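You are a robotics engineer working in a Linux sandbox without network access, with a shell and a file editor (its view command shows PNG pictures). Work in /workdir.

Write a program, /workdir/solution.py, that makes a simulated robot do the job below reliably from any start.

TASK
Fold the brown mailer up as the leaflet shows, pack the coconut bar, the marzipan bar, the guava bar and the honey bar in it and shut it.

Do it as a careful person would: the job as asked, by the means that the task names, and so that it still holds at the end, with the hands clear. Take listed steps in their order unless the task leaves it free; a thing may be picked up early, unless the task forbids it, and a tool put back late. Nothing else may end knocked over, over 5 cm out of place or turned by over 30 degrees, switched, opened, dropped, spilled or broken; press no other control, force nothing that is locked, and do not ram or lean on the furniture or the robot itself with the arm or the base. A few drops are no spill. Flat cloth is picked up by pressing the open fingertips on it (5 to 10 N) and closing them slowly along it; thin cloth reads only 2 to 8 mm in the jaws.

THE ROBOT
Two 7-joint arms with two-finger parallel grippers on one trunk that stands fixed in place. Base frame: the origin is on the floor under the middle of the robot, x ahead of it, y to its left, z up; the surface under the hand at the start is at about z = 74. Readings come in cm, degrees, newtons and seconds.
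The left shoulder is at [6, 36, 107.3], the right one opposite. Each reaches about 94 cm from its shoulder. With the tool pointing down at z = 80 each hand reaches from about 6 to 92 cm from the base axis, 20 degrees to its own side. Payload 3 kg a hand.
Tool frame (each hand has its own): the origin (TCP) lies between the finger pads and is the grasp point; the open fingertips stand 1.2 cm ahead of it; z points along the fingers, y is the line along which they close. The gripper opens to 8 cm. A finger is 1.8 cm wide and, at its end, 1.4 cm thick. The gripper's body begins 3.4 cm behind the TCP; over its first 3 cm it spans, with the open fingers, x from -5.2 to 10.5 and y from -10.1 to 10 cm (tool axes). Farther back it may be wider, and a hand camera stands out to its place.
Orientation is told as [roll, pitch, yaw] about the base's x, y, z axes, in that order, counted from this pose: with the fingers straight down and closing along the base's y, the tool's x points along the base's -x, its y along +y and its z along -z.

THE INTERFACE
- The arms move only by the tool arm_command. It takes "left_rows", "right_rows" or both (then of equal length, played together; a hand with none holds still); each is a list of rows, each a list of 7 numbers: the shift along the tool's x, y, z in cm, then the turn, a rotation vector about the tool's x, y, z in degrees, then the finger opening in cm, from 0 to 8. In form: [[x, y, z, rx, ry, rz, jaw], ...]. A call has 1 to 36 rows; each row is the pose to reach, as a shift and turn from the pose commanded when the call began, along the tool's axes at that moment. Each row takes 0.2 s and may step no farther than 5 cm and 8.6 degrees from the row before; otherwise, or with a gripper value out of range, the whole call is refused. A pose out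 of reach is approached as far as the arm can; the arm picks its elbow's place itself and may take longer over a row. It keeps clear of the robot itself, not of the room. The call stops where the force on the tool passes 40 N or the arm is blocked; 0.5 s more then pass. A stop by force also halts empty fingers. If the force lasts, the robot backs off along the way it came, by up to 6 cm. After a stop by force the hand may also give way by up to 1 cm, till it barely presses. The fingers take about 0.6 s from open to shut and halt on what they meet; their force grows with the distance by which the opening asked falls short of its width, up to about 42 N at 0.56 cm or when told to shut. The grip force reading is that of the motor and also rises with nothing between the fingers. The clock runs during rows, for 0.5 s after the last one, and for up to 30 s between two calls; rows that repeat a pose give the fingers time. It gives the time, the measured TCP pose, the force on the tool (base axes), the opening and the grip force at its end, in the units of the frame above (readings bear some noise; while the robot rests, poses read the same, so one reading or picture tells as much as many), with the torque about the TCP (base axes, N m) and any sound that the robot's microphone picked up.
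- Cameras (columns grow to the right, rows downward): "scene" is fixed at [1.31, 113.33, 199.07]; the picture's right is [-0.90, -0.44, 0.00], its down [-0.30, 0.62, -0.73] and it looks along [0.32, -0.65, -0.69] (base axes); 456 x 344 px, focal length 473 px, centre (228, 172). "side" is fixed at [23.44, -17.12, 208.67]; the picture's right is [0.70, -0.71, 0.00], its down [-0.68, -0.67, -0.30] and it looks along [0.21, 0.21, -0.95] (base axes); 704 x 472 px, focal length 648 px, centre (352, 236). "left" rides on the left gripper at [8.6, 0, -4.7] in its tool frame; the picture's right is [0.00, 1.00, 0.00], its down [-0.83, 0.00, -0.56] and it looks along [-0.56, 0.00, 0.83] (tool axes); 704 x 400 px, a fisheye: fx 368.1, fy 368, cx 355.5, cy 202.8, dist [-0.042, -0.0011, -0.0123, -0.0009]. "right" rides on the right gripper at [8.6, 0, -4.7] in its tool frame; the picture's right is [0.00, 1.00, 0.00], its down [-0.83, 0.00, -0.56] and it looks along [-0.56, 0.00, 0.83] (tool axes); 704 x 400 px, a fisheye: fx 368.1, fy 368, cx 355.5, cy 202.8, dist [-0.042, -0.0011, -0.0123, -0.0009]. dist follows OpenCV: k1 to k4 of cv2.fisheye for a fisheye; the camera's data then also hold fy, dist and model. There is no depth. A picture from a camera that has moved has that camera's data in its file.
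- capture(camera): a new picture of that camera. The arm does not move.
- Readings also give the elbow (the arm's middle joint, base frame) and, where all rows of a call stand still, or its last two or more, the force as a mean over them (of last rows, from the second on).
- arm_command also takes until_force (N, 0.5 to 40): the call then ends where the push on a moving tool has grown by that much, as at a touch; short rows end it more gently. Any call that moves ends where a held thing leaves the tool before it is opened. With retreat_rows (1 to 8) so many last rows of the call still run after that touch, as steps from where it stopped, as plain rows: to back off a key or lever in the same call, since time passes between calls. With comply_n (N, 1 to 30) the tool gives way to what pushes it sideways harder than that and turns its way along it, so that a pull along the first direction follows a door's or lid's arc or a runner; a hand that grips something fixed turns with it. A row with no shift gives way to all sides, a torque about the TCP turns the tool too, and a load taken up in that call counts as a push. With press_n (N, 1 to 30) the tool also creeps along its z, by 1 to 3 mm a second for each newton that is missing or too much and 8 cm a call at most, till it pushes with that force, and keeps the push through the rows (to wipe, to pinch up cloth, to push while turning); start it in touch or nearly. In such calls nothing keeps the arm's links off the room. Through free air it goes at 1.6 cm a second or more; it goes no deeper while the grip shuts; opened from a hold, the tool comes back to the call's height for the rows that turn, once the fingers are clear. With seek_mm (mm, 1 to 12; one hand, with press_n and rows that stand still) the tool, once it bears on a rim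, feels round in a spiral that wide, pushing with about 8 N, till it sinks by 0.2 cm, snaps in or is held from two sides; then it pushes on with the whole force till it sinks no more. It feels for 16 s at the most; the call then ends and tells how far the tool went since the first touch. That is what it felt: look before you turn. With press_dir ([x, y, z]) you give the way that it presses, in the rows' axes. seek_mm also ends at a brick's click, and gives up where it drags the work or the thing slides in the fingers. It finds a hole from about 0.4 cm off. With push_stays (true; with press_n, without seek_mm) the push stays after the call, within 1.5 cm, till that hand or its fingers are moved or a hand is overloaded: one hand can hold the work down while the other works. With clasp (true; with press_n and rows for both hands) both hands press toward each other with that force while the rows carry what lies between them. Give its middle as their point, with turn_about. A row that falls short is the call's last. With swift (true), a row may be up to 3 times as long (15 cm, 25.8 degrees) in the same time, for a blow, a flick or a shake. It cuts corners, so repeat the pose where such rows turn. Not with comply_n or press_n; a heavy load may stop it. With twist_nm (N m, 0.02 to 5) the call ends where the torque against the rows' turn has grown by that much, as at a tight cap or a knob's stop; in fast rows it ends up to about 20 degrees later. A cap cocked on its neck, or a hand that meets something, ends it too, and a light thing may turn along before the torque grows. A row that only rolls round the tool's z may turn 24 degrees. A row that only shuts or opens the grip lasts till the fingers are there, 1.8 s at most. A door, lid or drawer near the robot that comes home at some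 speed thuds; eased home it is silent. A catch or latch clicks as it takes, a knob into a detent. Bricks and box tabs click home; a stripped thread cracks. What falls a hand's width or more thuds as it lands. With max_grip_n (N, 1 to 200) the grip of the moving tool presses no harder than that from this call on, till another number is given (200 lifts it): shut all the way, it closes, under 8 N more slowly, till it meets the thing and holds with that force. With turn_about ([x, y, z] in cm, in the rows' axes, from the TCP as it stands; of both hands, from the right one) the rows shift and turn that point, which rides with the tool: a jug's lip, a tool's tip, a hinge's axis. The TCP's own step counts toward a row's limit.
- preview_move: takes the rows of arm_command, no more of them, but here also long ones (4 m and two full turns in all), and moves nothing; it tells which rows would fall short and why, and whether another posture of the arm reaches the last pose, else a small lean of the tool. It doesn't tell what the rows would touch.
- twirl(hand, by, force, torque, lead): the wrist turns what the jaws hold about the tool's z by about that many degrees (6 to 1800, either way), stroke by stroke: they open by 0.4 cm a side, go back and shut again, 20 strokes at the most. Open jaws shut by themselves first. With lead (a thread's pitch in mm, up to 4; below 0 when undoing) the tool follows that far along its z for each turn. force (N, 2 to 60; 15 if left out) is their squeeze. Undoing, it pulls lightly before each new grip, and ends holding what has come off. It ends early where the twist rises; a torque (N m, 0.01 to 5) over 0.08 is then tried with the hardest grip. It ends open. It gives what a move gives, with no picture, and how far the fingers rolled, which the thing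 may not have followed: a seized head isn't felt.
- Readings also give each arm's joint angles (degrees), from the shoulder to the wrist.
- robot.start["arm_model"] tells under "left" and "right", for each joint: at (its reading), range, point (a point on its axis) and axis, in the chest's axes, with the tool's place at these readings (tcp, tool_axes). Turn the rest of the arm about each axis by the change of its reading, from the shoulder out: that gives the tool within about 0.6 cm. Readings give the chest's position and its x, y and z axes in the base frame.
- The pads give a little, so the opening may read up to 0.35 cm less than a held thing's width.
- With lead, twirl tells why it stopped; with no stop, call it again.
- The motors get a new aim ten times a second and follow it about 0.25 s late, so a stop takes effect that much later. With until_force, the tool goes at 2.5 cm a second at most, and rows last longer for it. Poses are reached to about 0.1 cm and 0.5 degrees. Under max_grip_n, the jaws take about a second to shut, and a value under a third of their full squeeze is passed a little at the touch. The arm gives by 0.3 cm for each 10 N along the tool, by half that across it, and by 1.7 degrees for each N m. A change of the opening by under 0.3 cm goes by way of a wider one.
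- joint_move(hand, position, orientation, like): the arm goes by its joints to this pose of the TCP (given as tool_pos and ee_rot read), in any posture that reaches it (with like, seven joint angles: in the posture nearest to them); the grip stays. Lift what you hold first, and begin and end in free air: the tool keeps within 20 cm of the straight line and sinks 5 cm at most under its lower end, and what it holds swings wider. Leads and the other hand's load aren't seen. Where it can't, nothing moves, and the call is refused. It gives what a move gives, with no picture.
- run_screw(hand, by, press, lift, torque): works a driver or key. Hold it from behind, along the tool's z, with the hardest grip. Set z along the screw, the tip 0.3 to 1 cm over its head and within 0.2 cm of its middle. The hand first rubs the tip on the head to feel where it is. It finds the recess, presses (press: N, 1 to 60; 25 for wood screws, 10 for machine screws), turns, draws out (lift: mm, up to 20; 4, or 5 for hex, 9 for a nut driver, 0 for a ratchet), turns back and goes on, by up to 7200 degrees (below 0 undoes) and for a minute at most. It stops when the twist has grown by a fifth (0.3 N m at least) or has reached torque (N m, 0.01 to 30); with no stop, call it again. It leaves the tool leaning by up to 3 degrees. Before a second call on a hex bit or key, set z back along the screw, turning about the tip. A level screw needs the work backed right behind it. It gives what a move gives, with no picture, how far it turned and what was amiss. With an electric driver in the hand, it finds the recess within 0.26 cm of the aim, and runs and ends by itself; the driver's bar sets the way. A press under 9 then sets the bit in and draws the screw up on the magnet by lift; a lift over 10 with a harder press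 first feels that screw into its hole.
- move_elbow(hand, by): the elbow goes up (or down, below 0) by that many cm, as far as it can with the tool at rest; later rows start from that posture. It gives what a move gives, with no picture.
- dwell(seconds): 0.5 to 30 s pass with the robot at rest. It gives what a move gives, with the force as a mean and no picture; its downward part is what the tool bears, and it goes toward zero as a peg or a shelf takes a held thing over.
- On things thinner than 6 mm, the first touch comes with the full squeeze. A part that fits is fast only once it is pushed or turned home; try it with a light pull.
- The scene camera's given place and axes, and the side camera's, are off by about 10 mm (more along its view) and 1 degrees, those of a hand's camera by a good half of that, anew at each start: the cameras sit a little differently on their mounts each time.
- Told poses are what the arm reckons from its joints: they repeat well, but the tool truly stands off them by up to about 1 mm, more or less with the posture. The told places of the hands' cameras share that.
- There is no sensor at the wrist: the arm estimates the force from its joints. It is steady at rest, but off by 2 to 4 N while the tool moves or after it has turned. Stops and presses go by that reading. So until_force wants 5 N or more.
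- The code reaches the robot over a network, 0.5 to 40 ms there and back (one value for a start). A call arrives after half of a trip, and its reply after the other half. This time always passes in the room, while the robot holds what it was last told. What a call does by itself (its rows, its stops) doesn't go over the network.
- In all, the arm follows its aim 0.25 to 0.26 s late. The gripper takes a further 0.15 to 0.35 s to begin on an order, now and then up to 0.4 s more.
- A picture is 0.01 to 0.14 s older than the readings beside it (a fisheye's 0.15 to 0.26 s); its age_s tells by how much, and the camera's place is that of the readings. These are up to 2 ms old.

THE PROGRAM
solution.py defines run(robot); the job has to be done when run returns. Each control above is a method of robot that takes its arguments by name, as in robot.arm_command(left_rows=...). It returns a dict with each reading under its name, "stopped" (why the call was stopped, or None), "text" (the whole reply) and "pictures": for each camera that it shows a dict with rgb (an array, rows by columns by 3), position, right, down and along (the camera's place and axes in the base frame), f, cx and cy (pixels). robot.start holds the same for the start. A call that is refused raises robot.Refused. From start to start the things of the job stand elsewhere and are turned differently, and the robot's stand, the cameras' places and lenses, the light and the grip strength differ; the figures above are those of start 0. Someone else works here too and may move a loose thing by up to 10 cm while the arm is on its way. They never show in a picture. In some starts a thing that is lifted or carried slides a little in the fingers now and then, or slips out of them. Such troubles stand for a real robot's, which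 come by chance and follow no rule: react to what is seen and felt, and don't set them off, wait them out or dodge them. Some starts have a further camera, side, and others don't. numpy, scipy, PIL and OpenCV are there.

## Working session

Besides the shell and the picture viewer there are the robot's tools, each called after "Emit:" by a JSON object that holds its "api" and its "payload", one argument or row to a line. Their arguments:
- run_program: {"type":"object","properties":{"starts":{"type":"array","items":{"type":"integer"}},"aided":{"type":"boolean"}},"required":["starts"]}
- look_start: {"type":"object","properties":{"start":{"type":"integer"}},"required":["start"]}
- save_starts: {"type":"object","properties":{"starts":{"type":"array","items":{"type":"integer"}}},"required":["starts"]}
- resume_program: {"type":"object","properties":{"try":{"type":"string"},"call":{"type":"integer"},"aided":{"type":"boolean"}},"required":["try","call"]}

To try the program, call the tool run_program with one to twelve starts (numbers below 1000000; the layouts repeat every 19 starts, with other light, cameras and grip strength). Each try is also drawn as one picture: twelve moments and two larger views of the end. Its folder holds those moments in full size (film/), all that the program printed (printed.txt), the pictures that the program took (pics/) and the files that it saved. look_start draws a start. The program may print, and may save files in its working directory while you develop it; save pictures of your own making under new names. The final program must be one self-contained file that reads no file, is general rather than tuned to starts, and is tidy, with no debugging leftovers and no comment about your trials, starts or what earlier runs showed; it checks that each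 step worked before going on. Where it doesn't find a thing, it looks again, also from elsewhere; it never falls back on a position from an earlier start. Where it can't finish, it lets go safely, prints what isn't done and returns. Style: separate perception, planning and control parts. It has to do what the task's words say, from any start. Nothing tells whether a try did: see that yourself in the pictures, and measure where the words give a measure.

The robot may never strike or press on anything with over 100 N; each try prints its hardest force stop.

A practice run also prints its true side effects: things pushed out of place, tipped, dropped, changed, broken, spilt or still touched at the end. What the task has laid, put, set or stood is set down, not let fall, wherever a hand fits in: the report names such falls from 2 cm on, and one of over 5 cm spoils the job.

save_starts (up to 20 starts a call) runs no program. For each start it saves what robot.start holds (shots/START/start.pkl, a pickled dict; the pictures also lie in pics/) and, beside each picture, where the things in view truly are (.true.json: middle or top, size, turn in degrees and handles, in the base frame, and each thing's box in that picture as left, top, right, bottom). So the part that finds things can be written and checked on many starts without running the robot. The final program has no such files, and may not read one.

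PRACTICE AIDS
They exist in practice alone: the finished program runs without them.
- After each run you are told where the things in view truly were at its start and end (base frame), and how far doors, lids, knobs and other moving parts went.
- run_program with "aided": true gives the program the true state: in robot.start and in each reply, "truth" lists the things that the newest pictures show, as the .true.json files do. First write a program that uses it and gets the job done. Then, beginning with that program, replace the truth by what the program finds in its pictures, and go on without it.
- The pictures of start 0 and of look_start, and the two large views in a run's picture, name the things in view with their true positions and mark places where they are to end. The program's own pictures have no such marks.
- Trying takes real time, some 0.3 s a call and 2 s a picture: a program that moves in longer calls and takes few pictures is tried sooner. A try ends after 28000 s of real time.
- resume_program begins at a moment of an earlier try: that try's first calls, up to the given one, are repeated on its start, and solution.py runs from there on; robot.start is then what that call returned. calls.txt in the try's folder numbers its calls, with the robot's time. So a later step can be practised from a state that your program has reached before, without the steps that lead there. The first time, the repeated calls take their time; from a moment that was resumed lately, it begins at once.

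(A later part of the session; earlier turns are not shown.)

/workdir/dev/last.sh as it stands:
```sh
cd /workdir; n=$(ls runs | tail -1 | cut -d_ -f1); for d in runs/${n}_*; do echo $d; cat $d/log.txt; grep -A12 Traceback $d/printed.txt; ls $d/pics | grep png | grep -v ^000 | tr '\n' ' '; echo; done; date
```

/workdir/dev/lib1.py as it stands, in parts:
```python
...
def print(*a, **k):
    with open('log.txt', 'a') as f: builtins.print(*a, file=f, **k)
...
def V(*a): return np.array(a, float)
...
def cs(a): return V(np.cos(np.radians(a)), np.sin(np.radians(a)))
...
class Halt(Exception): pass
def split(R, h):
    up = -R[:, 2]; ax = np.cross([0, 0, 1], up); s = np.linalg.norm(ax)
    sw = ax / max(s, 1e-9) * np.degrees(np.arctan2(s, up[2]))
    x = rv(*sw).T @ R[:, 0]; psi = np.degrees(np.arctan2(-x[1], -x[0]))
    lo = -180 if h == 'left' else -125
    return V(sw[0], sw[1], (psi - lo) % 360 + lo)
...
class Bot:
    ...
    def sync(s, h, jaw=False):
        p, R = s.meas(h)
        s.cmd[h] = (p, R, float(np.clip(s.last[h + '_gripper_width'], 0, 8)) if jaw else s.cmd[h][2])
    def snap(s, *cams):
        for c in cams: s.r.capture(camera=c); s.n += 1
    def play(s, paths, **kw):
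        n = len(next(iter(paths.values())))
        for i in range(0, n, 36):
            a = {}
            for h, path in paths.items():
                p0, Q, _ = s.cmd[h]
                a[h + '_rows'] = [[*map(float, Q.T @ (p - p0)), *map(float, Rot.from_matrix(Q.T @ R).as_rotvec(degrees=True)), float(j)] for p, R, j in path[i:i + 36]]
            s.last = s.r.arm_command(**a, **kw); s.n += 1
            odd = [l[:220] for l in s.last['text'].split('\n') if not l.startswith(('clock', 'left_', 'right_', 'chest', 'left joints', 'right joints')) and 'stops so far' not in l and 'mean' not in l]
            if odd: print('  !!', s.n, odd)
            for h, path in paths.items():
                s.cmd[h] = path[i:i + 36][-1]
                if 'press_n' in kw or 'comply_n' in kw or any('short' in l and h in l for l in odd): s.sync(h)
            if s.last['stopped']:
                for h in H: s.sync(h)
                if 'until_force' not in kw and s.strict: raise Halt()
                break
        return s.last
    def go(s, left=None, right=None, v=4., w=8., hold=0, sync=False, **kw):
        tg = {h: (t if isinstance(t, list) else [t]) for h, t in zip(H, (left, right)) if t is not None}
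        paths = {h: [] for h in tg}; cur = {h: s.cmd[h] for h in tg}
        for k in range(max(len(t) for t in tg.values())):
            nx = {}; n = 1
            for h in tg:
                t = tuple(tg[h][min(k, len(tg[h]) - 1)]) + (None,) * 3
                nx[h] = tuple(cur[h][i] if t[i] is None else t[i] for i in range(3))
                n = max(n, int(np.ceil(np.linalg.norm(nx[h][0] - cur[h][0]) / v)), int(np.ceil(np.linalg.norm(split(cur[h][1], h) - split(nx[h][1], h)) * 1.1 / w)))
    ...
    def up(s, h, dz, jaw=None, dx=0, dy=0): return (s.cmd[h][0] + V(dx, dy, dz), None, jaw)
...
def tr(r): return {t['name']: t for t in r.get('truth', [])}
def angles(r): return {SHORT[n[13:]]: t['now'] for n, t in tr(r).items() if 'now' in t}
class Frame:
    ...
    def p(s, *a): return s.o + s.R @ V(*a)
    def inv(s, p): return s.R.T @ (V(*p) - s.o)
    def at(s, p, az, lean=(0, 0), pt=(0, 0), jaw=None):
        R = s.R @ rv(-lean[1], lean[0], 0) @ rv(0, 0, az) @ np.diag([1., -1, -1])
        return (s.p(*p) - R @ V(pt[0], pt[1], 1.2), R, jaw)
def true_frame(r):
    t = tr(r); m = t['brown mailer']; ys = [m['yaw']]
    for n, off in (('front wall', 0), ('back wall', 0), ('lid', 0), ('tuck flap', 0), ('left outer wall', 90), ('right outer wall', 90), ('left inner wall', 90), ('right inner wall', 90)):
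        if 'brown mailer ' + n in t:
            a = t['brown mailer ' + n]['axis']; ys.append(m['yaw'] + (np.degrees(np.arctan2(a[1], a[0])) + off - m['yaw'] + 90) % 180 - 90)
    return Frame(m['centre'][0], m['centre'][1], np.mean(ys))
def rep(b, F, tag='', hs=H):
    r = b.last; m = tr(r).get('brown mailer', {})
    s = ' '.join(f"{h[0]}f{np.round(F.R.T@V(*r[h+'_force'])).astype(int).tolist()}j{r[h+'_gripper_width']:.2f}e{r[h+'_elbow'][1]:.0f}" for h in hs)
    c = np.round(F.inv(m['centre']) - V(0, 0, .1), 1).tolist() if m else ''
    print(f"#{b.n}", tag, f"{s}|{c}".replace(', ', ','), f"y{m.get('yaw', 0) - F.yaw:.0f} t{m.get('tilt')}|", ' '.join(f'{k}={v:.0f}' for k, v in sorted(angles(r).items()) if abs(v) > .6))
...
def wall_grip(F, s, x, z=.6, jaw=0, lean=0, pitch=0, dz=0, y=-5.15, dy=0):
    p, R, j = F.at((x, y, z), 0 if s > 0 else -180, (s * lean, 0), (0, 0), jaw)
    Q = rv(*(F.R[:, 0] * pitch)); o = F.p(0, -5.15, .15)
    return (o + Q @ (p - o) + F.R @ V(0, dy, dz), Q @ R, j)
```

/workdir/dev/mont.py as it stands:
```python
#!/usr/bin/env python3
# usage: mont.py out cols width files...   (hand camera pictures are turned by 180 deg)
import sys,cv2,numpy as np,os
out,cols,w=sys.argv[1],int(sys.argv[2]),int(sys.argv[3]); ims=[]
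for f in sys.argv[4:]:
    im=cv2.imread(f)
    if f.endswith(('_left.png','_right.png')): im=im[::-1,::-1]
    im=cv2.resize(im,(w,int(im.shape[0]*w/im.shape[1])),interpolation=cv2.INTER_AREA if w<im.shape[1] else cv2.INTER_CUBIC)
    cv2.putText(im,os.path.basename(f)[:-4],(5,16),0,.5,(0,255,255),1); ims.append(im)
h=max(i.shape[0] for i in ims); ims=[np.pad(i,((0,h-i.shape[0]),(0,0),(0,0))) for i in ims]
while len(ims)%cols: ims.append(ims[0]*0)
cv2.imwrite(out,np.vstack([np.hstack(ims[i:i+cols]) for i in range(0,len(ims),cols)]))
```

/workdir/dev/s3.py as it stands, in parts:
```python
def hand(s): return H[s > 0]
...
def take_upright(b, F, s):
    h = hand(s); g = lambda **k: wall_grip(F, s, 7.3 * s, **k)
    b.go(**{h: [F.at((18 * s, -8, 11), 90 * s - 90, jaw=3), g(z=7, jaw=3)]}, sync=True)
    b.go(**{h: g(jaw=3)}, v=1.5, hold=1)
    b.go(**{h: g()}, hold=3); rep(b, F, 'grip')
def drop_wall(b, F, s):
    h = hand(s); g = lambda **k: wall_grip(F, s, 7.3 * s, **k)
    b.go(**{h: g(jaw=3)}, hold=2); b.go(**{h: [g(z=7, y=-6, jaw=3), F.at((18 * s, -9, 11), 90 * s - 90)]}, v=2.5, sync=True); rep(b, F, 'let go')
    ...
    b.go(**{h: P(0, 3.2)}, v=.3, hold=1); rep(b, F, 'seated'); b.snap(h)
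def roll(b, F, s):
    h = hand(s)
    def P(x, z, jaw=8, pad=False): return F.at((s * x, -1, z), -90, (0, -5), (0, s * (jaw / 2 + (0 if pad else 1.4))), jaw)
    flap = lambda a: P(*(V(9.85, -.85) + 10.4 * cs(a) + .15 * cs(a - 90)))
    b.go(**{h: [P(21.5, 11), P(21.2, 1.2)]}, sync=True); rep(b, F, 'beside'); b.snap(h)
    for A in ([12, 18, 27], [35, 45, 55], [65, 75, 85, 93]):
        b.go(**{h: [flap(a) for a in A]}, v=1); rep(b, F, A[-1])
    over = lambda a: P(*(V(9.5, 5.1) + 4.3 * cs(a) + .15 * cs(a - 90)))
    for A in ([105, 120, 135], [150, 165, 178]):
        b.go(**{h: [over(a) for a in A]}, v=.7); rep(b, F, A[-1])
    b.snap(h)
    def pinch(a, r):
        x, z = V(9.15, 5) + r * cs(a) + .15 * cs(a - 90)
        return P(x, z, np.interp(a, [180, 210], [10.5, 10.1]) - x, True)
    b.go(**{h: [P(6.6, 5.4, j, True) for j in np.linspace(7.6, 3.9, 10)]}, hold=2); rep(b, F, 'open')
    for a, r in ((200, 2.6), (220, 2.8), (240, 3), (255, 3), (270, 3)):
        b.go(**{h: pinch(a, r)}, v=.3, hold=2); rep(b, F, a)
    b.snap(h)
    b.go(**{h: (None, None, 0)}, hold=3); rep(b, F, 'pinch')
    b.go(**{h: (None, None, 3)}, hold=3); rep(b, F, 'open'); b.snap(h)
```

Emit:
{"api": "resume_program", "payload": {
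  "try": "024_start0",
  "call": 97,
  "aided": true
}}

```text
start 0: the program ran to its end; ended at 247 s after 15 calls; force stops 0; side effects: parcel left front ear is still touched; parcel left back ear is still touched; picture: runs/025_start0/film.png
truly, at the start (base frame, cm): brown mailer middle [46.9, 6.9, 74.1], turned -70.0 degrees; coconut bar middle [59.1, 29.3, 74.8], turned 174.0 degrees; brown mailer inside top [47.3, 7.1, 74.3], turned -70.0 degrees; marzipan bar middle [47.0, 33.0, 74.8], turned 114.0 degrees; guava bar middle [51.0, -27.0, 74.8], turned 122.0 degrees; honey bar middle [74.7, -16.6, 74.8], turned -131.0 degrees; brown mailer left back ear middle [49.8, 20.5, 74.1], turned to 0.0 degrees (shut 90.0, open 0.0); brown mailer left lid wing middle [57.5, 22.0, 74.1], turned to 0.0 degrees (shut 90.0, open 0.0); brown mailer left inner wall middle [40.7, 23.6, 74.1], turned to 0.0 degrees (shut 90.0, open 0.0); brown mailer left wall top middle [41.6, 21.1, 74.1], turned to 0.0 degrees (shut 90.0, open 0.0); brown mailer left outer wall middle [42.6, 18.5, 74.1], turned to -0.0 degrees (shut 90.0, open 0.0); brown mailer right inner wall middle [53.1, -9.7, 74.1], turned to 0.0 degrees (shut 90.0, open 0.0); brown mailer right wall top middle [52.2, -7.2, 74.1], turned to 0.0 degrees (shut 90.0, open 0.0); brown mailer left front ear middle [35.8, 15.3, 74.1], turned to -0.0 degrees (shut 90.0, open 0.0); brown mailer back wall middle [54.0, 9.6, 74.1], turned to -0.0 degrees (shut 90.0, open 0.0); brown mailer lid middle [61.0, 12.2, 74.1], turned to -0.0 degrees (shut 90.0, open 0.0)
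truly, at the end (base frame, cm): brown mailer middle [50.0, 0.9, 74.1], turned -91.0 degrees; coconut bar middle [59.1, 29.3, 74.8], turned 174.0 degrees; brown mailer inside top [50.4, 0.9, 74.3], turned -91.0 degrees; marzipan bar middle [47.0, 33.0, 74.8], turned 114.0 degrees; guava bar middle [51.0, -27.0, 74.8], turned 122.0 degrees; honey bar middle [74.7, -16.6, 74.8], turned -131.0 degrees; brown mailer right wall top middle [49.8, -8.6, 79.1], turned to 89.9 degrees (shut 90.0, open 0.0); brown mailer left back ear middle [53.1, 10.5, 76.5], turned to 84.6 degrees (shut 90.0, open 0.0); brown mailer left front ear middle [47.0, 10.8, 76.6], turned to 80.1 degrees (shut 90.0, open 0.0); brown mailer left outer wall middle [50.2, 13.0, 75.1], turned to 23.2 degrees (shut 90.0, open 0.0); brown mailer right inner wall middle [49.8, -8.2, 76.7], turned to 89.3 degrees (shut 90.0, open 0.0); brown mailer right outer wall middle [49.8, -9.0, 76.6], turned to 89.4 degrees (shut 90.0, open 0.0); brown mailer left wall top middle [50.2, 15.5, 76.2], turned to 1.2 degrees (shut 90.0, open 0.0); brown mailer right front ear middle [46.7, -8.6, 76.6], turned to 89.4 degrees (shut 90.0, open 0.0); brown mailer right back ear middle [52.8, -8.7, 76.5], turned to 89.4 degrees (shut 90.0, open 0.0); brown mailer right lid wing middle [55.1, -9.6, 84.2], turned to 0.1 degrees (shut 90.0, open 0.0)
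truly, parts that move: brown mailer left back ear turns from 90 (shut) to 0 (open) degrees: 0 at the start, 0 to 86.5 on the way, 84.6 at the end; brown mailer left lid wing turns from 90 (shut) to 0 (open) degrees: 0 at the start, 0 to 0.1 on the way, 0.1 at the end; brown mailer left inner wall turns from 90 (shut) to 0 (open) degrees: 0 at the start, 0 to 1.4 on the way, 1.3 at the end; brown mailer left wall top turns from 90 (shut) to 0 (open) degrees: 0 at the start, 0 to 1.3 on the way, 1.2 at the end; brown mailer left outer wall turns from 90 (shut) to 0 (open) degrees: -0 at the start, -0 to 23.9 on the way, 23.2 at the end; brown mailer right inner wall turns from 90 (shut) to 0 (open) degrees: 0 at the start, 0 to 101 on the way, 89.3 at the end; brown mailer right wall top turns from 90 (shut) to 0 (open) degrees: 0 at the start, 0 to 99 on the way, 89.9 at the end; brown mailer left front ear turns from 90 (shut) to 0 (open) degrees: -0 at the start, -0 to 84.1 on the way, 80.1 at the end
```

```bash
sh /workdir/dev/last.sh
```

```text
runs/025_start0
#1 (2.2, 1.1) lf[-2,1,9]j0.00e25 rf[-1,-4,6]j2.22e-20|[-0.0,-0.1,-0.0] y0 t0| lbe=85 lfe=82 li=1 lo=24 lt=1 rbe=90 rfe=90 ri=57 ro=90 rt=99
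#2 (1.8, 6.2) lf[-1,1,9]j0.00e25 rf[1,-2,2]j1.89e-20|[0.1,-0.1,-0.0] y0 t0| lbe=85 lfe=80 li=1 lo=24 lt=1 rbe=89 rfe=89 ri=69 ro=89 rt=92
#3 (1.45, 13.8) lf[-1,0,9]j0.00e25 rf[-3,-2,3]j1.63e-20|[0.1,-0.1,0.1] y0 t0| lbe=85 lfe=80 li=1 lo=24 lt=1 rbe=89 rfe=89 ri=84 ro=90 rt=82
  !! 4 ['stopped in row 3 (right hand): the held thing left the tool; the commanded pose is now the measured one']
#4 (1.1, 0.0) lf[-1,-2,3]j0.00e25 rf[0,-2,1]j1.36e-20|[0.1,-0.1,-0.0] y-1 t0| lbe=83 lfe=79 li=1 lo=23 lt=1 rbe=89 rfe=89 ri=101 ro=90 rt=78
#5 (0.8, 12.0) lf[-1,-1,4]j0.00e25 rf[4,-1,2]j0.95e-20|[0.1,-0.1,0.1] y-1 t0| lbe=84 lfe=80 li=1 lo=23 lt=1 rbe=90 rfe=89 ri=101 ro=90 rt=79
#6 0.1 lf[-1,-1,4]j0.00e25 rf[1,-2,2]j1.14e-20|[-0.0,-0.1,-0.0] y-1 t0| lbe=84 lfe=80 li=1 lo=23 lt=1 rbe=89 rfe=89 ri=99 ro=90 rt=80
#7 (2.0, 0.1) lf[-1,-1,4]j0.00e25 rf[0,1,3]j1.14e-20|[-0.0,-0.1,-0.0] y-1 t0| lbe=85 lfe=80 li=1 lo=23 lt=1 rbe=89 rfe=89 ri=99 ro=90 rt=80
  !! 8 ['heard: click']
#8 (1.2, 0.2) lf[-1,-1,4]j0.00e25 rf[-1,0,4]j1.14e-20|[-0.0,-0.1,-0.0] y-1 t0| lbe=85 lfe=80 li=1 lo=23 lt=1 rbe=89 rfe=89 ri=98 ro=90 rt=81
#9 (0.8, 0.0) lf[-1,-1,4]j0.00e25 rf[-1,0,2]j1.14e-20|[-0.0,-0.1,-0.0] y-1 t0| lbe=84 lfe=80 li=1 lo=23 lt=1 rbe=89 rfe=89 ri=98 ro=90 rt=81
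#10 (0.5, 0.1) lf[-1,0,4]j0.00e25 rf[0,-1,7]j1.14e-20|[-0.0,-0.1,-0.0] y-1 t0| lbe=84 lfe=80 li=1 lo=23 lt=1 rbe=90 rfe=89 ri=98 ro=90 rt=81
#11 (0.2, 0.2) lf[-1,1,4]j0.00e25 rf[0,-4,14]j1.14e-20|[-0.0,-0.1,-0.0] y-1 t0| lbe=84 lfe=80 li=1 lo=23 lt=1 rbe=90 rfe=90 ri=89 ro=90 rt=90
#13 open lf[0,1,3]j0.00e25 rf[0,-1,0]j3.06e-22|[-0.0,-0.1,-0.0] y-1 t0| lbe=84 lfe=80 lo=23 lt=1 rbe=89 rfe=89 ri=89 ro=89 rt=90
151_left.png 152_right.png 
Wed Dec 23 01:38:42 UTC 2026
```

```bash
cd /workdir
python3 - <<'E'
import re
s=open('/workdir/dev/lib1.py').read()
a=s.index("    def play("); b=s.index("    def go(")
s=s[:a]+'''    def play(s, paths, **kw):
        import re
        n = len(next(iter(paths.values()))); i = 0; keep = dict(s.cmd); paths = dict(paths)
        while i < n:
            a = {}
            for h, path in paths.items():
                p0, Q, _ = s.cmd[h]
                a[h + '_rows'] = [[*map(float, Q.T @ (p - p0)), *map(float, Rot.from_matrix(Q.T @ R).as_rotvec(degrees=True)), float(j)] for p, R, j in path[i:i + 36]]
            s.last = s.r.arm_command(**a, **kw); s.n += 1
            odd = [l[:200] for l in s.last['text'].split('\\n') if not l.startswith(('clock', 'left_', 'right_', 'chest', 'left joints', 'right joints')) and 'stops so far' not in l and 'mean' not in l]
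            if odd: print('  !!', s.n, odd)
            for h, path in paths.items():
                s.cmd[h] = path[i:i + 36][-1]
                if 'press_n' in kw or 'comply_n' in kw or any('short' in l and h in l for l in odd): s.sync(h)
            if s.last['stopped']:
                for h in H: s.sync(h)
                if 'left the tool' in s.last['stopped']:
                    i = min(i + int(re.search(r'stopped in row (\\d+)', s.last['text']).group(1)), n - 1)
                    for h in H: paths.setdefault(h, [keep[h]] * n)
                    continue
                if 'until_force' not in kw and s.strict: print(s.last['left_force'], s.last['right_force'], angles(s.last)); raise Halt()
                break
            i += 36
        return s.last
'''+s[b:]
open('/workdir/dev/lib1.py','w').write(s)
s=open('/workdir/dev/s3.py').read()
s=s[:s.index("def roll(")]+'''def roll(b, F, s):
    h = hand(s)
    def P(x, z, jaw=8, pad=False): return F.at((s * x, -1, z), -90, (0, -5), (0, s * (jaw / 2 + (0 if pad else 1.4))), jaw)
    flap = lambda a: P(*(V(9.85, -.85) + 10.4 * cs(a) + .15 * cs(a - 90)))
    b.go(**{h: [P(21.5, 11), P(21.2, 1.2)]}, sync=True); rep(b, F, 'beside')
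    b.go(**{h: [flap(a) for a in (12, 18, 27, 35, 45, 55, 65, 75, 85, 93)]}, v=1); rep(b, F, 93)
    over = lambda a: P(*(V(9.5, 5.1) + 4.3 * cs(a) + .15 * cs(a - 90)))
    b.go(**{h: [over(a) for a in (105, 120, 135, 150, 165, 178)]}, v=.7); rep(b, F, 178)
    b.go(**{h: [P(6.6, 5.4, j, True) for j in np.linspace(7.6, 3.9, 10)]}, hold=2); rep(b, F, 'open')
    for j, z in ((3.6, 4.25), (3.2, 3.3), (2.6, 2.5), (2.2, 2.45), (1.8, 2.45), (1.45, 2.5), (1.1, 2.5), (.8, 2.5)):
        b.go(**{h: P(9.53 - j / 2 if j < 1.2 else 10.1 - j, z, j, True)}, v=.3, hold=2); rep(b, F, j)
    b.go(**{h: P(8.95, 2.5, 1.15, True)}, hold=2); b.go(**{h: P(8.95, .1, 1.15, True)}, v=.25, hold=1); rep(b, F, 'pressed')
    b.go(**{h: (None, None, 3)}, hold=2); b.go(**{h: [b.up(h, 7), F.at((s * 22, -5, 12), -90)]}, sync=True); rep(b, F, 'open')
'''
open('/workdir/dev/s3.py','w').write(s)
E
cat > dev/s4.py <<'E'
def pack(b, F, bars):
    for k, (c, yaw) in enumerate(bars):
        s = -1 if c[1] > F.o[1] else 1; h = hand(s); col = -1 if k < 2 else 1; back = k % 2 == 0
        G = Frame(c[0], c[1], (yaw + 180) % 180 - 180)
        off = -.7 if back else 0; lean = (0, -8 if back else 0); z = .72 if back else .5
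        P = lambda z, j: G.at((0, off, z), -90, lean, jaw=j)
        Q = lambda y, z, j=0: F.at((3.3 * col, y + off, z + .3), -90, lean, jaw=j)
        b.go(**{h: [P(12, 8), P(z, 8)]}, sync=True); b.go(**{h: P(z, 0)}, hold=2); rep(b, F, 'bar')
        y = 1.1 if back else -2.6
        b.go(**{h: [P(11, 0), Q(y - 2 * back, 9), Q(y - 2 * back, 3)]}, sync=True)
        b.go(**{h: [Q(y, z + .15)] + ([] if back else [Q(-1.25, z + .15)])}, v=.6); y = y if back else -1.25
        b.go(**{h: Q(y, z)}, hold=1); rep(b, F, 'set')
        b.go(**{h: Q(y, z, 6.5)}, hold=3); b.go(**{h: [Q(y, 2.5, 6.5), Q(y - 2 * back, 3, 6.5)]}, v=1.5)
        if k == 1:
            N = lambda x, z: F.at((x, .4, z), -90, (0, -9), (0, 1.4), 0)
            b.go(**{h: [N(-1, 3.3)]}, hold=3); b.go(**{h: [N(.5, 3.3), N(.5, 1.15), N(-1.45, 1.15), N(0, 1.15), N(0, 3.3)]}, v=.8); rep(b, F, 'nudged')
        b.go(**{h: F.at((3.3 * col, -2, 10), -90, (0, -8))}, hold=2); b.snap(h)
        print({n: (np.round(F.inv(t['centre']), 1).tolist(), t['yaw']) for n, t in tr(b.last).items() if n.endswith('bar')})
        if k % 2: b.go(**{h: F.at((s * 24, -5, 14), -90)})
E
cat > dev/m.py <<'E'
def main(robot):
    b = Bot(robot); F = Frame(50, .9, -90.5)
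    take_upright(b, F, 1); b.go(left=[b.up('left', 6), F.at((-20, -3, 12), -90, jaw=8)]); F = true_frame(b.last)
    roll(b, F, -1); drop_wall(b, F, 1); b.go(right=F.at((26, -5, 14), -90))
    pack(b, F, [((59.1, 29.3), 174), ((47, 33), 114), ((51, -27), 122), ((74.7, -16.6), -131)])
E
cat dev/lib1.py dev/s2.py dev/s3.py dev/s4.py dev/m.py > solution.py
```

```text
(no output)
```

Emit:
{"api": "resume_program", "payload": {
  "try": "025_start0",
  "call": 110,
  "aided": true
}}

```text
start 0: the program ran to its end; ended at 258 s after 7 calls; force stops 1, the hardest at 40 N; side effects: parcel front is still touched; picture: runs/026_start0/film.png
truly, at the start (base frame, cm): brown mailer middle [46.9, 6.9, 74.1], turned -70.0 degrees; coconut bar middle [59.1, 29.3, 74.8], turned 174.0 degrees; brown mailer inside top [47.3, 7.1, 74.3], turned -70.0 degrees; marzipan bar middle [47.0, 33.0, 74.8], turned 114.0 degrees; guava bar middle [51.0, -27.0, 74.8], turned 122.0 degrees; honey bar middle [74.7, -16.6, 74.8], turned -131.0 degrees; brown mailer left back ear middle [49.8, 20.5, 74.1], turned to 0.0 degrees (shut 90.0, open 0.0); brown mailer left lid wing middle [57.5, 22.0, 74.1], turned to 0.0 degrees (shut 90.0, open 0.0); brown mailer left inner wall middle [40.7, 23.6, 74.1], turned to 0.0 degrees (shut 90.0, open 0.0); brown mailer left wall top middle [41.6, 21.1, 74.1], turned to 0.0 degrees (shut 90.0, open 0.0); brown mailer left outer wall middle [42.6, 18.5, 74.1], turned to -0.0 degrees (shut 90.0, open 0.0); brown mailer right inner wall middle [53.1, -9.7, 74.1], turned to 0.0 degrees (shut 90.0, open 0.0); brown mailer right wall top middle [52.2, -7.2, 74.1], turned to 0.0 degrees (shut 90.0, open 0.0); brown mailer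 left front ear middle [35.8, 15.3, 74.1], turned to -0.0 degrees (shut 90.0, open 0.0); brown mailer back wall middle [54.0, 9.6, 74.1], turned to -0.0 degrees (shut 90.0, open 0.0); brown mailer lid middle [61.0, 12.2, 74.1], turned to -0.0 degrees (shut 90.0, open 0.0)
truly, at the end (base frame, cm): brown mailer middle [50.0, 0.9, 74.2], turned -90.0 degrees; coconut bar middle [59.1, 29.3, 74.8], turned 174.0 degrees; marzipan bar middle [47.1, 33.1, 74.8], turned 114.0 degrees; guava bar middle [51.0, -27.0, 74.8], turned 122.0 degrees; honey bar middle [74.7, -16.6, 74.8], turned -131.0 degrees; brown mailer right outer wall middle [50.0, -9.0, 76.6], turned to 89.4 degrees (shut 90.0, open 0.0); brown mailer right wall top middle [50.0, -8.6, 79.1], turned to 89.9 degrees (shut 90.0, open 0.0); brown mailer front wall middle [44.8, 0.9, 76.6], turned to 88.6 degrees (shut 90.0, open 0.0); brown mailer left inner wall middle [50.1, 18.0, 77.3], turned to 1.3 degrees (shut 90.0, open 0.0); brown mailer left wall top middle [50.1, 15.6, 76.2], turned to 1.2 degrees (shut 90.0, open 0.0); brown mailer back wall middle [55.2, 0.9, 76.6], turned to 89.8 degrees (shut 90.0, open 0.0); brown mailer right lid wing middle [55.2, -9.6, 84.1], turned to 0.1 degrees (shut 90.0, open 0.0); brown mailer left outer wall middle [50.1, 13.0, 75.1], turned to 22.6 degrees (shut 90.0, open 0.0); brown mailer lid middle [55.3, 0.9, 84.0], turned to -0.6 degrees (shut 90.0, open 0.0); brown mailer left front ear middle [47.1, 10.8, 76.5], turned to 78.8 degrees (shut 90.0, open 0.0); brown mailer left back ear middle [53.1, 10.7, 76.5], turned to 81.0 degrees (shut 90.0, open 0.0)
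truly, parts that move: brown mailer left back ear turns from 90 (shut) to 0 (open) degrees: 0 at the start, 0 to 85.5 on the way, 81 at the end; brown mailer left lid wing turns from 90 (shut) to 0 (open) degrees: 0 at the start, 0 to 0.1 on the way, 0.1 at the end; brown mailer left inner wall turns from 90 (shut) to 0 (open) degrees: 0 at the start, 0 to 1.3 on the way, 1.3 at the end; brown mailer left wall top turns from 90 (shut) to 0 (open) degrees: 0 at the start, 0 to 1.3 on the way, 1.2 at the end; brown mailer left outer wall turns from 90 (shut) to 0 (open) degrees: -0 at the start, -0 to 23.9 on the way, 22.6 at the end; brown mailer right inner wall turns from 90 (shut) to 0 (open) degrees: 0 at the start, 0 to 101 on the way, 89.3 at the end; brown mailer right wall top turns from 90 (shut) to 0 (open) degrees: 0 at the start, 0 to 99 on the way, 89.9 at the end; brown mailer left front ear turns from 90 (shut) to 0 (open) degrees: -0 at the start, -0 to 81.8 on the way, 78.8 at the end
```

```bash
sh /workdir/dev/last.sh
```

```text
runs/026_start0
#3 grip lf[0,0,4]j0.00e25 rf[2,1,3]j0.24e-22|[0.0,0.0,0.1] y-0 t0| F=89 lbe=85 lfe=79 li=1 lo=23 lt=1 rfe=89 ri=89 ro=89 rt=90
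  !! 5 ['stopped in row 7 (left hand): the force on the tool passed its limit at 40 N (the readings are from after the stop); the commanded pose is now the measured one']
[0.7, 0.5, 1.3] [1.3, -0.6, 2.9] {'rfe': 89.4, 'ri': 89.3, 'ro': 89.4, 'rt': 89.9, 'F': 88.7, 'rbe': 89.4, 'li': 1.3, 'lt': 1.2, 'B': 89.8, 'rw': 0.1}
HALT
158_left.png 159_right.png 
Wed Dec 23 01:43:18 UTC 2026
```

```bash
cd /workdir && python3 - <<'E'
s=open('/workdir/dev/s3.py').read()
s=s.replace("10.4 * cs(a) + .15 * cs(a - 90)))\n    b.go(**{h: [P(21.5, 11), P(21.2, 1.2)]}","10.4 * cs(a) + .15 * cs(a - 90)), 0)\n    b.go(**{h: [P(21.5, 11, 0), P(21.2, 1.2, 0)]}")
s=s.replace("""    over = lambda a: P(*(V(9.5, 5.1) + 4.3 * cs(a) + .15 * cs(a - 90)))
""","""    def over(a):
        x, z = V(9.5, 5.1) + 4.3 * cs(a) + .15 * cs(a - 90)
        return P(x, z, 9.3 - x)
""")
s=s.replace("    b.go(**{h: [P(6.6, 5.4, j, True) for j in np.linspace(7.6, 3.9, 10)]}, hold=2); rep(b, F, 'open')\n","")
s=s.replace("over(a) for a in (105, 120, 135, 150, 165, 178)]}, v=.7)","over(a) for a in (105, 120, 135, 150, 165, 178)]}, v=.5, hold=1)")
open('/workdir/dev/s3.py','w').write(s)
E
cat dev/lib1.py dev/s2.py dev/s3.py dev/s4.py dev/m.py > solution.py
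```

```text
(no output)
```

Emit:
{"api": "resume_program", "payload": {
  "try": "025_start0",
  "call": 110,
  "aided": true
}}

```text
start 0: the program ran to its end; ended at 317 s after 35 calls; force stops 1, the hardest at 40 N; side effects: parcel on the floor; picture: runs/027_start0/film.png
truly, at the start (base frame, cm): brown mailer middle [46.9, 6.9, 74.1], turned -70.0 degrees; coconut bar middle [59.1, 29.3, 74.8], turned 174.0 degrees; brown mailer inside top [47.3, 7.1, 74.3], turned -70.0 degrees; marzipan bar middle [47.0, 33.0, 74.8], turned 114.0 degrees; guava bar middle [51.0, -27.0, 74.8], turned 122.0 degrees; honey bar middle [74.7, -16.6, 74.8], turned -131.0 degrees; brown mailer left back ear middle [49.8, 20.5, 74.1], turned to 0.0 degrees (shut 90.0, open 0.0); brown mailer left lid wing middle [57.5, 22.0, 74.1], turned to 0.0 degrees (shut 90.0, open 0.0); brown mailer left inner wall middle [40.7, 23.6, 74.1], turned to 0.0 degrees (shut 90.0, open 0.0); brown mailer left wall top middle [41.6, 21.1, 74.1], turned to 0.0 degrees (shut 90.0, open 0.0); brown mailer left outer wall middle [42.6, 18.5, 74.1], turned to -0.0 degrees (shut 90.0, open 0.0); brown mailer right inner wall middle [53.1, -9.7, 74.1], turned to 0.0 degrees (shut 90.0, open 0.0); brown mailer right wall top middle [52.2, -7.2, 74.1], turned to 0.0 degrees (shut 90.0, open 0.0); brown mailer left front ear middle [35.8, 15.3, 74.1], turned to -0.0 degrees (shut 90.0, open 0.0); brown mailer back wall middle [54.0, 9.6, 74.1], turned to -0.0 degrees (shut 90.0, open 0.0); brown mailer lid middle [61.0, 12.2, 74.1], turned to -0.0 degrees (shut 90.0, open 0.0)
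truly, at the end (base frame, cm): brown mailer middle [36.0, 12.3, 7.2], turned -74.0 degrees; coconut bar middle [51.2, 4.3, 74.8], turned 90.0 degrees; brown mailer inside top [36.0, 12.3, 6.8], turned -74.0 degrees; marzipan bar middle [44.0, 26.1, 74.8], turned -167.0 degrees; guava bar middle [51.0, -27.0, 74.8], turned 122.0 degrees; honey bar middle [74.7, -16.6, 74.8], turned -131.0 degrees
truly, parts that move: brown mailer left back ear turns from 90 (shut) to 0 (open) degrees: 0 at the start, 0 to 89.9 on the way, 89.4 at the end; brown mailer left lid wing turns from 90 (shut) to 0 (open) degrees: 0 at the start, 0 to 1.4 on the way, 1.4 at the end; brown mailer left inner wall turns from 90 (shut) to 0 (open) degrees: 0 at the start, 0 to 109.2 on the way, 89 at the end; brown mailer left wall top turns from 90 (shut) to 0 (open) degrees: 0 at the start, 0 to 99.1 on the way, 90.2 at the end; brown mailer left outer wall turns from 90 (shut) to 0 (open) degrees: -0 at the start, -0 to 90.4 on the way, 89.4 at the end; brown mailer right inner wall turns from 90 (shut) to 0 (open) degrees: 0 at the start, 0 to 89.3 on the way, 89.3 at the end; brown mailer right wall top turns from 90 (shut) to 0 (open) degrees: 0 at the start, 0 to 89.9 on the way, 89.8 at the end; brown mailer left front ear turns from 90 (shut) to 0 (open) degrees: -0 at the start, -0 to 89.9 on the way, 89.4 at the end
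```

```bash
sh /workdir/dev/last.sh
```

```text
runs/027_start0
#3 grip lf[0,0,4]j0.00e25 rf[2,1,3]j0.24e-22|[0.0,0.0,0.1] y-0 t0| F=89 lbe=85 lfe=79 li=1 lo=23 lt=1 rfe=89 ri=89 ro=89 rt=90
#5 beside lf[0,1,0]j0.00e27 rf[1,2,3]j0.26e-22|[0.0,0.0,0.1] y0 t0| B=90 F=89 li=1 lo=23 lt=1 rbe=89 rfe=89 ri=89 ro=89 rt=90
#6 93 lf[-1,0,1]j0.00e25 rf[3,1,2]j0.24e-22|[0.1,0.0,0.1] y0 t0| F=89 lfe=89 li=6 lo=87 lt=7 rfe=89 ri=89 ro=89 rt=90
#7 178 lf[1,1,2]j4.05e22 rf[2,1,0]j0.26e-22|[0.0,0.0,0.1] y0 t0| F=89 lbe=89 lfe=89 li=11 lo=90 lt=79 rfe=89 ri=89 ro=89 rt=90
#8 3.6 lf[1,0,2]j3.56e22 rf[2,1,1]j0.26e-22|[0.0,0.0,0.1] y0 t0| F=89 lbe=89 lfe=89 li=11 lo=89 lt=98 rfe=89 ri=89 ro=89 rt=90
#9 3.2 lf[1,0,3]j3.17e22 rf[1,1,1]j0.26e-22|[0.0,0.0,0.1] y0 t0| F=89 lbe=89 lfe=89 li=30 lo=89 lt=99 rfe=89 ri=89 ro=89 rt=90
#10 2.6 lf[2,0,2]j2.60e22 rf[0,1,1]j0.26e-21|[0.0,0.0,0.1] y0 t0| F=89 lbe=90 lfe=90 li=49 lo=90 lt=99 rfe=89 ri=89 ro=89 rt=90
#11 2.2 lf[2,0,2]j2.22e22 rf[-1,1,1]j0.26e-21|[0.0,0.0,0.1] y0 t0| F=89 lbe=90 lfe=90 li=56 lo=90 lt=99 rfe=89 ri=89 ro=89 rt=90
#12 1.8 lf[3,1,1]j1.91e22 rf[-1,0,2]j0.26e-21|[0.0,0.0,0.1] y0 t0| F=89 lbe=89 lfe=89 li=66 lo=89 lt=94 rfe=89 ri=89 ro=89 rt=90
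#13 1.45 lf[3,0,1]j1.61e22 rf[-2,2,2]j0.26e-21|[0.0,0.0,0.1] y0 t0| F=89 lbe=89 lfe=89 li=84 lo=89 lt=82 rfe=89 ri=89 ro=89 rt=90
  !! 14 ['stopped in row 3 (left hand): the held thing left the tool; the commanded pose is now the measured one']
#15 1.1 lf[-1,0,4]j0.92e22 rf[1,3,3]j0.26e-22|[0.0,0.0,0.1] y0 t0| F=89 lbe=90 lfe=90 li=109 lo=90 lt=71 rfe=89 ri=89 ro=89 rt=90
#16 0.8 lf[0,1,0]j0.92e22 rf[1,3,2]j0.26e-22|[0.0,0.0,0.1] y0 t0| F=89 lbe=90 lfe=90 li=107 lo=90 lt=73 rfe=89 ri=89 ro=89 rt=90
  !! 18 ['heard: click']
#18 pressed lf[-1,-2,15]j1.14e21 rf[2,2,2]j0.24e-21|[0.0,0.0,0.1] y-1 t0| F=89 lbe=89 lfe=89 li=89 lo=90 lt=90 rfe=89 ri=89 ro=89 rt=90
#20 open lf[0,0,0]j3.04e33 rf[0,2,3]j0.26e-22|[0.0,0.0,0.1] y0 t0| B=87 F=89 lt=90 rbe=89 rfe=89 ri=89 ro=89 rt=90
#22 let go lf[1,1,0]j3.04e33 rf[1,1,1]j2.97e-32|[0.0,0.0,-0.0] y0 t0| lfe=89 li=89 lo=89 lt=90 rfe=89 ri=89 ro=89 rt=90
#25 bar lf[2,1,0]j5.92e24 rf[1,-1,3]j2.97e-35|[0.0,0.0,-0.0] y0 t0| lbe=89 li=89 lo=89 lt=90 rfe=89 ri=89 ro=89 rt=90
  !! 27 ['heard: thud']
#28 set lf[-1,-4,19]j5.92e19 rf[0,-1,2]j2.97e-35|[-11.3,-14.1,-66.9] y16 t111| 
{'coconut bar': ([-3.4, 1.2, 0.8], 90.0), 'marzipan bar': ([-32.1, -3.3, 0.8], 114.0), 'guava bar': ([27.9, 1.2, 0.8], 122.0), 'honey bar': ([17.3, 24.8, 0.8], -131.0)}
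  !! 33 ['stopped in row 13 (left hand): the force on the tool passed its limit at 40 N (the readings are from after the stop); the commanded pose is now the measured one']
[-0.3, -0.2, -0.9] [-1.0, 0.2, 1.7] {}
HALT
188_left.png 190_left.png 191_right.png 
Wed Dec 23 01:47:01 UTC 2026
```

View /workdir/runs/027_start0/film.png

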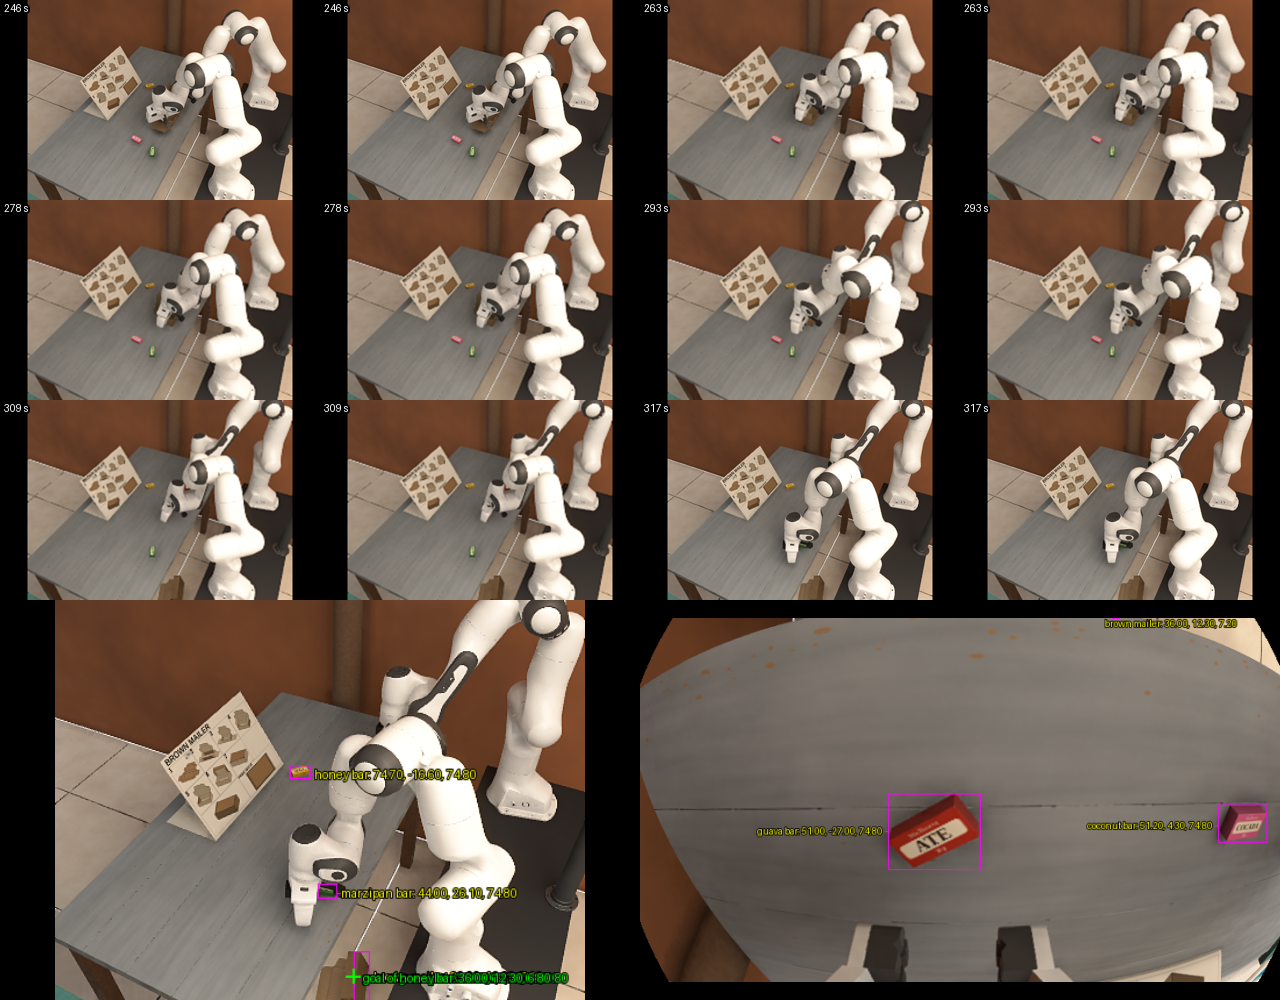

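```bash
cd /workdir && python3 - <<'E'
s=open('/workdir/dev/s4.py').read()
s=s.replace("b.go(**{h: [P(12, 8), P(z, 8)]}","b.go(**{h: [F.at((s * 20, -4, 20), -90, jaw=8), P(21, 8), P(z, 8)]}")
s=s.replace("[P(11, 0), Q(y - 2 * back, 9)","[P(21, 0), F.at((s * 18, -4, 20), -90), Q(y - 2 * back, 9)")
s+='''
def crease_tuck(b, F):
    P = lambda y, z, x=5.5: F.at((x, y, z), 0, (25, 0), (.9, -4), 8)
    arc = lambda a: P(*(V(5.15, 14.75) + 3.6 * cs(90 + a) + .15 * cs(a)))
    b.go(right=[F.at((24, -2, 22), 0, jaw=8), P(7, 21.5), P(7, 18.2)], sync=True)
    for A in ([0, 15, 30, 45], [60, 75, 90, 112]):
        b.go(right=[arc(a) for a in A], v=.7, hold=1); rep(b, F, A[-1])
    b.snap('right'); b.go(right=[arc(70), arc(30), P(5, 20), P(8, 20, 20)], v=2); rep(b, F, 'tuck')
def crease_wing(b, F, s):
    h = hand(s); P = lambda x, y, j, z=10.5: F.at((s * x, y, z), 90 * s - 90, (55 * s, 0), (0, s * (j / 2 + .7)), j)
    def arc(e, j):
        n = cs(e - 90); p = 3 * cs(e) + (.15 + np.abs(n) @ V(.52, .7)) * n
        return P(8.7 + p[0], 5.15 - p[1], j)
    b.go(**{h: [P(20, 7.5, 0, 14), P(12.2, 7.5, 0)]}, sync=True); rep(b, F, 'behind')
    b.go(**{h: [arc(e, 0) for e in range(0, 61, 15)] + [arc(60, j) for j in np.linspace(1, 5, 5)]}, v=.8, hold=1); rep(b, F, 60)
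    b.go(**{h: [arc(e, 5) for e in range(75, 136, 15)] + [P(6.5, 3, 2.6), P(6.5, 4.3, 0)]}, v=.6, hold=3); rep(b, F, 'pinch'); b.snap(h)
    b.go(**{h: P(6.5, .2, 8)}, hold=4); b.go(**{h: [P(13, .2, 8, 13)]}); rep(b, F, 'wing'); b.snap(h)
def shut(b, F):
    W = lambda z: F.at((10.1, -3.8, z), 0, (12, 0), (0, -4.7), 8)
    b.go(right=[F.at((20, -5, 14), 0), W(9), W(6)], sync=True); b.go(right=W(4.45), v=.3, hold=1); rep(b, F, 'held')
    drop_wall(b, F, -1); crease_wing(b, F, -1)
    def lid(a, out=0, x=-6.8):
        e = V(5.15, 5.03) + 4.5 * cs(90 + a) + (.15 + out) * cs(a)
        return F.at((x, *e), -180, (-np.interp(a, [40, 65], [52, 33]), 0), (.9, -1.4), 0)
    b.go(left=[lid(0, 2.5, -14), lid(0, 2.5)], sync=True)
    for A in ([0, 10, 20, 30], [40, 50, 60, 70]):
        b.go(left=[lid(a) for a in A], v=.5, w=4); rep(b, F, A[-1])
    b.snap('left', 'right')
    T = lambda y, z=5.5: F.at((5.5, y, z), -90, (0, -15), (-.9, 4.7), 8)
    b.go(right=[W(7), F.at((20, -10, 9), -45), T(-11)], sync=True); rep(b, F, 'front'); b.snap('right')
    def both(t):
        r = abs(9.72 + 4.3 * np.exp(1j * np.radians(t))); o = np.degrees(np.angle(9.72 + 4.3 * np.exp(1j * np.radians(t))))
        pol = np.degrees(np.arccos(1.4 / r))
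        return lid(pol - o), T(5.15 - r * cs(pol)[1] + .1)
    for A in ([45, 55, 65, 75], [85, 95, 105]):
        b.go(left=[both(t)[0] for t in A], right=[both(t)[1] for t in A], v=.5); rep(b, F, A[-1])
    b.snap('left', 'right')
    b.go(left=[lid(a) for a in (65, 73)], v=.2); rep(b, F, 'in')
    b.go(left=[lid(a) for a in (80, 90)], right=[T(-6), T(-9)], v=.3); rep(b, F, 90)
    b.go(left=lid(90, -.4), v=.2, hold=2); rep(b, F, 'pressed'); b.snap('left', 'right')
    b.go(left=lid(90, 8)); rep(b, F, 'free'); b.last = b.r.dwell(seconds=5); rep(b, F, 'free'); b.snap('left', 'right')
'''
open('/workdir/dev/s4.py','w').write(s)
E
cat > dev/m.py <<'E'
def main(robot):
    b = Bot(robot); F = true_frame(b.last)
    pack(b, F, [((59.1, 29.3), 174), ((47, 33), 114), ((51, -27), 122), ((74.7, -16.6), -131)])
    F = true_frame(b.last); g = lambda **k: wall_grip(F, -1, -7.3, **k)
    b.go(left=[F.at((-18, -8, 11), -180, jaw=3), g(z=7, y=-5.5, jaw=3), g(z=2.6, jaw=3)], sync=True); b.go(left=g(z=2.6), hold=3); rep(b, F, 'grip')
    crease_tuck(b, F); crease_wing(b, F, 1); shut(b, F)
E
cat dev/lib1.py dev/s2.py dev/s3.py dev/s4.py dev/m.py > solution.py
```

```text
(no output)
```

Emit:
{"api": "resume_program", "payload": {
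  "try": "027_start0",
  "call": 133,
  "aided": true
}}

```text
start 0: the program ran to its end; ended at 320 s after 12 calls; force stops 1, the hardest at 40 N; side effects: parcel mazapan is still touched; picture: runs/028_start0/film.png
truly, at the start (base frame, cm): brown mailer middle [46.9, 6.9, 74.1], turned -70.0 degrees; coconut bar middle [59.1, 29.3, 74.8], turned 174.0 degrees; brown mailer inside top [47.3, 7.1, 74.3], turned -70.0 degrees; marzipan bar middle [47.0, 33.0, 74.8], turned 114.0 degrees; guava bar middle [51.0, -27.0, 74.8], turned 122.0 degrees; honey bar middle [74.7, -16.6, 74.8], turned -131.0 degrees; brown mailer left back ear middle [49.8, 20.5, 74.1], turned to 0.0 degrees (shut 90.0, open 0.0); brown mailer left lid wing middle [57.5, 22.0, 74.1], turned to 0.0 degrees (shut 90.0, open 0.0); brown mailer left inner wall middle [40.7, 23.6, 74.1], turned to 0.0 degrees (shut 90.0, open 0.0); brown mailer left wall top middle [41.6, 21.1, 74.1], turned to 0.0 degrees (shut 90.0, open 0.0); brown mailer left outer wall middle [42.6, 18.5, 74.1], turned to -0.0 degrees (shut 90.0, open 0.0); brown mailer right inner wall middle [53.1, -9.7, 74.1], turned to 0.0 degrees (shut 90.0, open 0.0); brown mailer right wall top middle [52.2, -7.2, 74.1], turned to 0.0 degrees (shut 90.0, open 0.0); brown mailer left front ear middle [35.8, 15.3, 74.1], turned to -0.0 degrees (shut 90.0, open 0.0); brown mailer back wall middle [54.0, 9.6, 74.1], turned to -0.0 degrees (shut 90.0, open 0.0); brown mailer lid middle [61.0, 12.2, 74.1], turned to -0.0 degrees (shut 90.0, open 0.0)
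truly, at the end (base frame, cm): brown mailer middle [49.9, 1.3, 74.1], turned -91.0 degrees; coconut bar middle [51.0, 4.4, 75.1], turned 89.0 degrees; brown mailer inside top [50.3, 1.3, 74.3], turned -91.0 degrees; marzipan bar middle [47.5, 26.4, 74.9], turned 111.0 degrees; guava bar middle [51.0, -27.0, 74.8], turned 122.0 degrees; honey bar middle [74.7, -16.6, 74.8], turned -131.0 degrees; brown mailer right lid wing middle [55.4, -9.2, 84.1], turned to 0.1 degrees (shut 90.0, open 0.0); brown mailer right wall top middle [49.8, -8.2, 79.1], turned to 89.8 degrees (shut 90.0, open 0.0); brown mailer right outer wall middle [49.8, -8.6, 76.6], turned to 89.4 degrees (shut 90.0, open 0.0); brown mailer left outer wall middle [50.1, 11.2, 76.6], turned to 89.4 degrees (shut 90.0, open 0.0); brown mailer left wall top middle [50.1, 10.8, 79.1], turned to 90.2 degrees (shut 90.0, open 0.0); brown mailer left inner wall middle [50.1, 10.4, 76.7], turned to 89.0 degrees (shut 90.0, open 0.0); brown mailer left back ear middle [53.1, 10.8, 76.6], turned to 89.4 degrees (shut 90.0, open 0.0); brown mailer left lid wing middle [55.8, 11.7, 84.1], turned to 0.1 degrees (shut 90.0, open 0.0); brown mailer tuck flap middle [56.0, 1.2, 91.1], turned to 1.1 degrees (shut 90.0, open 0.0); brown mailer lid middle [55.6, 1.2, 84.0], turned to -0.6 degrees (shut 90.0, open 0.0)
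truly, parts that move: brown mailer left back ear turns from 90 (shut) to 0 (open) degrees: 0 at the start, 0 to 89.9 on the way, 89.4 at the end; brown mailer left lid wing turns from 90 (shut) to 0 (open) degrees: 0 at the start, 0 to 0.1 on the way, 0.1 at the end; brown mailer left inner wall turns from 90 (shut) to 0 (open) degrees: 0 at the start, 0 to 109.2 on the way, 89 at the end; brown mailer left wall top turns from 90 (shut) to 0 (open) degrees: 0 at the start, 0 to 99.1 on the way, 90.2 at the end; brown mailer left outer wall turns from 90 (shut) to 0 (open) degrees: -0 at the start, -0 to 90.4 on the way, 89.4 at the end; brown mailer right inner wall turns from 90 (shut) to 0 (open) degrees: 0 at the start, 0 to 89.3 on the way, 89.3 at the end; brown mailer right wall top turns from 90 (shut) to 0 (open) degrees: 0 at the start, 0 to 89.9 on the way, 89.8 at the end; brown mailer left front ear turns from 90 (shut) to 0 (open) degrees: -0 at the start, -0 to 89.9 on the way, 89.4 at the end
```

```bash
sh /workdir/dev/last.sh | sed -E 's/ (l|r)(be|fe|i|o|t)=(89|90)//g'
```

```text
runs/028_start0
#2 bar lf[2,2,-1]j5.90e26 rf[1,-1,3]j2.97e-35|[0.0,0.0,-0.0] y0 t0|
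#5 set lf[1,-2,5]j5.90e19 rf[0,-2,2]j2.97e-35|[0.0,0.0,-0.0] y0 t0| B=87 F=89
{'coconut bar': ([-3.5, 1.0, 1.1], 89.0), 'marzipan bar': ([-32.1, -3.2, 0.8], 114.0), 'guava bar': ([27.9, 1.2, 0.8], 122.0), 'honey bar': ([17.3, 24.8, 0.8], -131.0)}
  !! 10 ['stopped in row 17 (left hand): the force on the tool passed its limit at 40 N (the readings are from after the stop); the commanded pose is now the measured one']
[-0.1, 1.0, 4.8] [0.4, -1.4, 0.4] {'rw': 0.1, 'rt': 89.8, 'rfe': 89.4, 'ro': 89.4, 'ri': 89.3, 'lo': 89.4, 'lfe': 89.4, 'lt': 90.2, 'li': 89.0, 'lbe': 89.4}
HALT
189_left.png 191_left.png 192_right.png 
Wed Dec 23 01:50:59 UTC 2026
```

```bash
cd /workdir && P=runs/028_start0/pics; python3 dev/mont.py v/a.png 2 700 $P/189_left.png $P/191_left.png; grep -n -A14 "^133" runs/028_start0/calls.txt
```

```text
133:133 296.1 s arm_command
134-134 301.2 s arm_command
135-135 302.8 s arm_command
136-136 308.8 s arm_command
137-137 310.4 s arm_command
138-138 311.3 s arm_command
139-139 313.5 s arm_command
140-140 314.8 s arm_command
141-141 316.1 s arm_command
142-142 316.2 s capture
143-143 319.9 s arm_command
144-144 319.9 s capture
145-145 320.0 s capture
```

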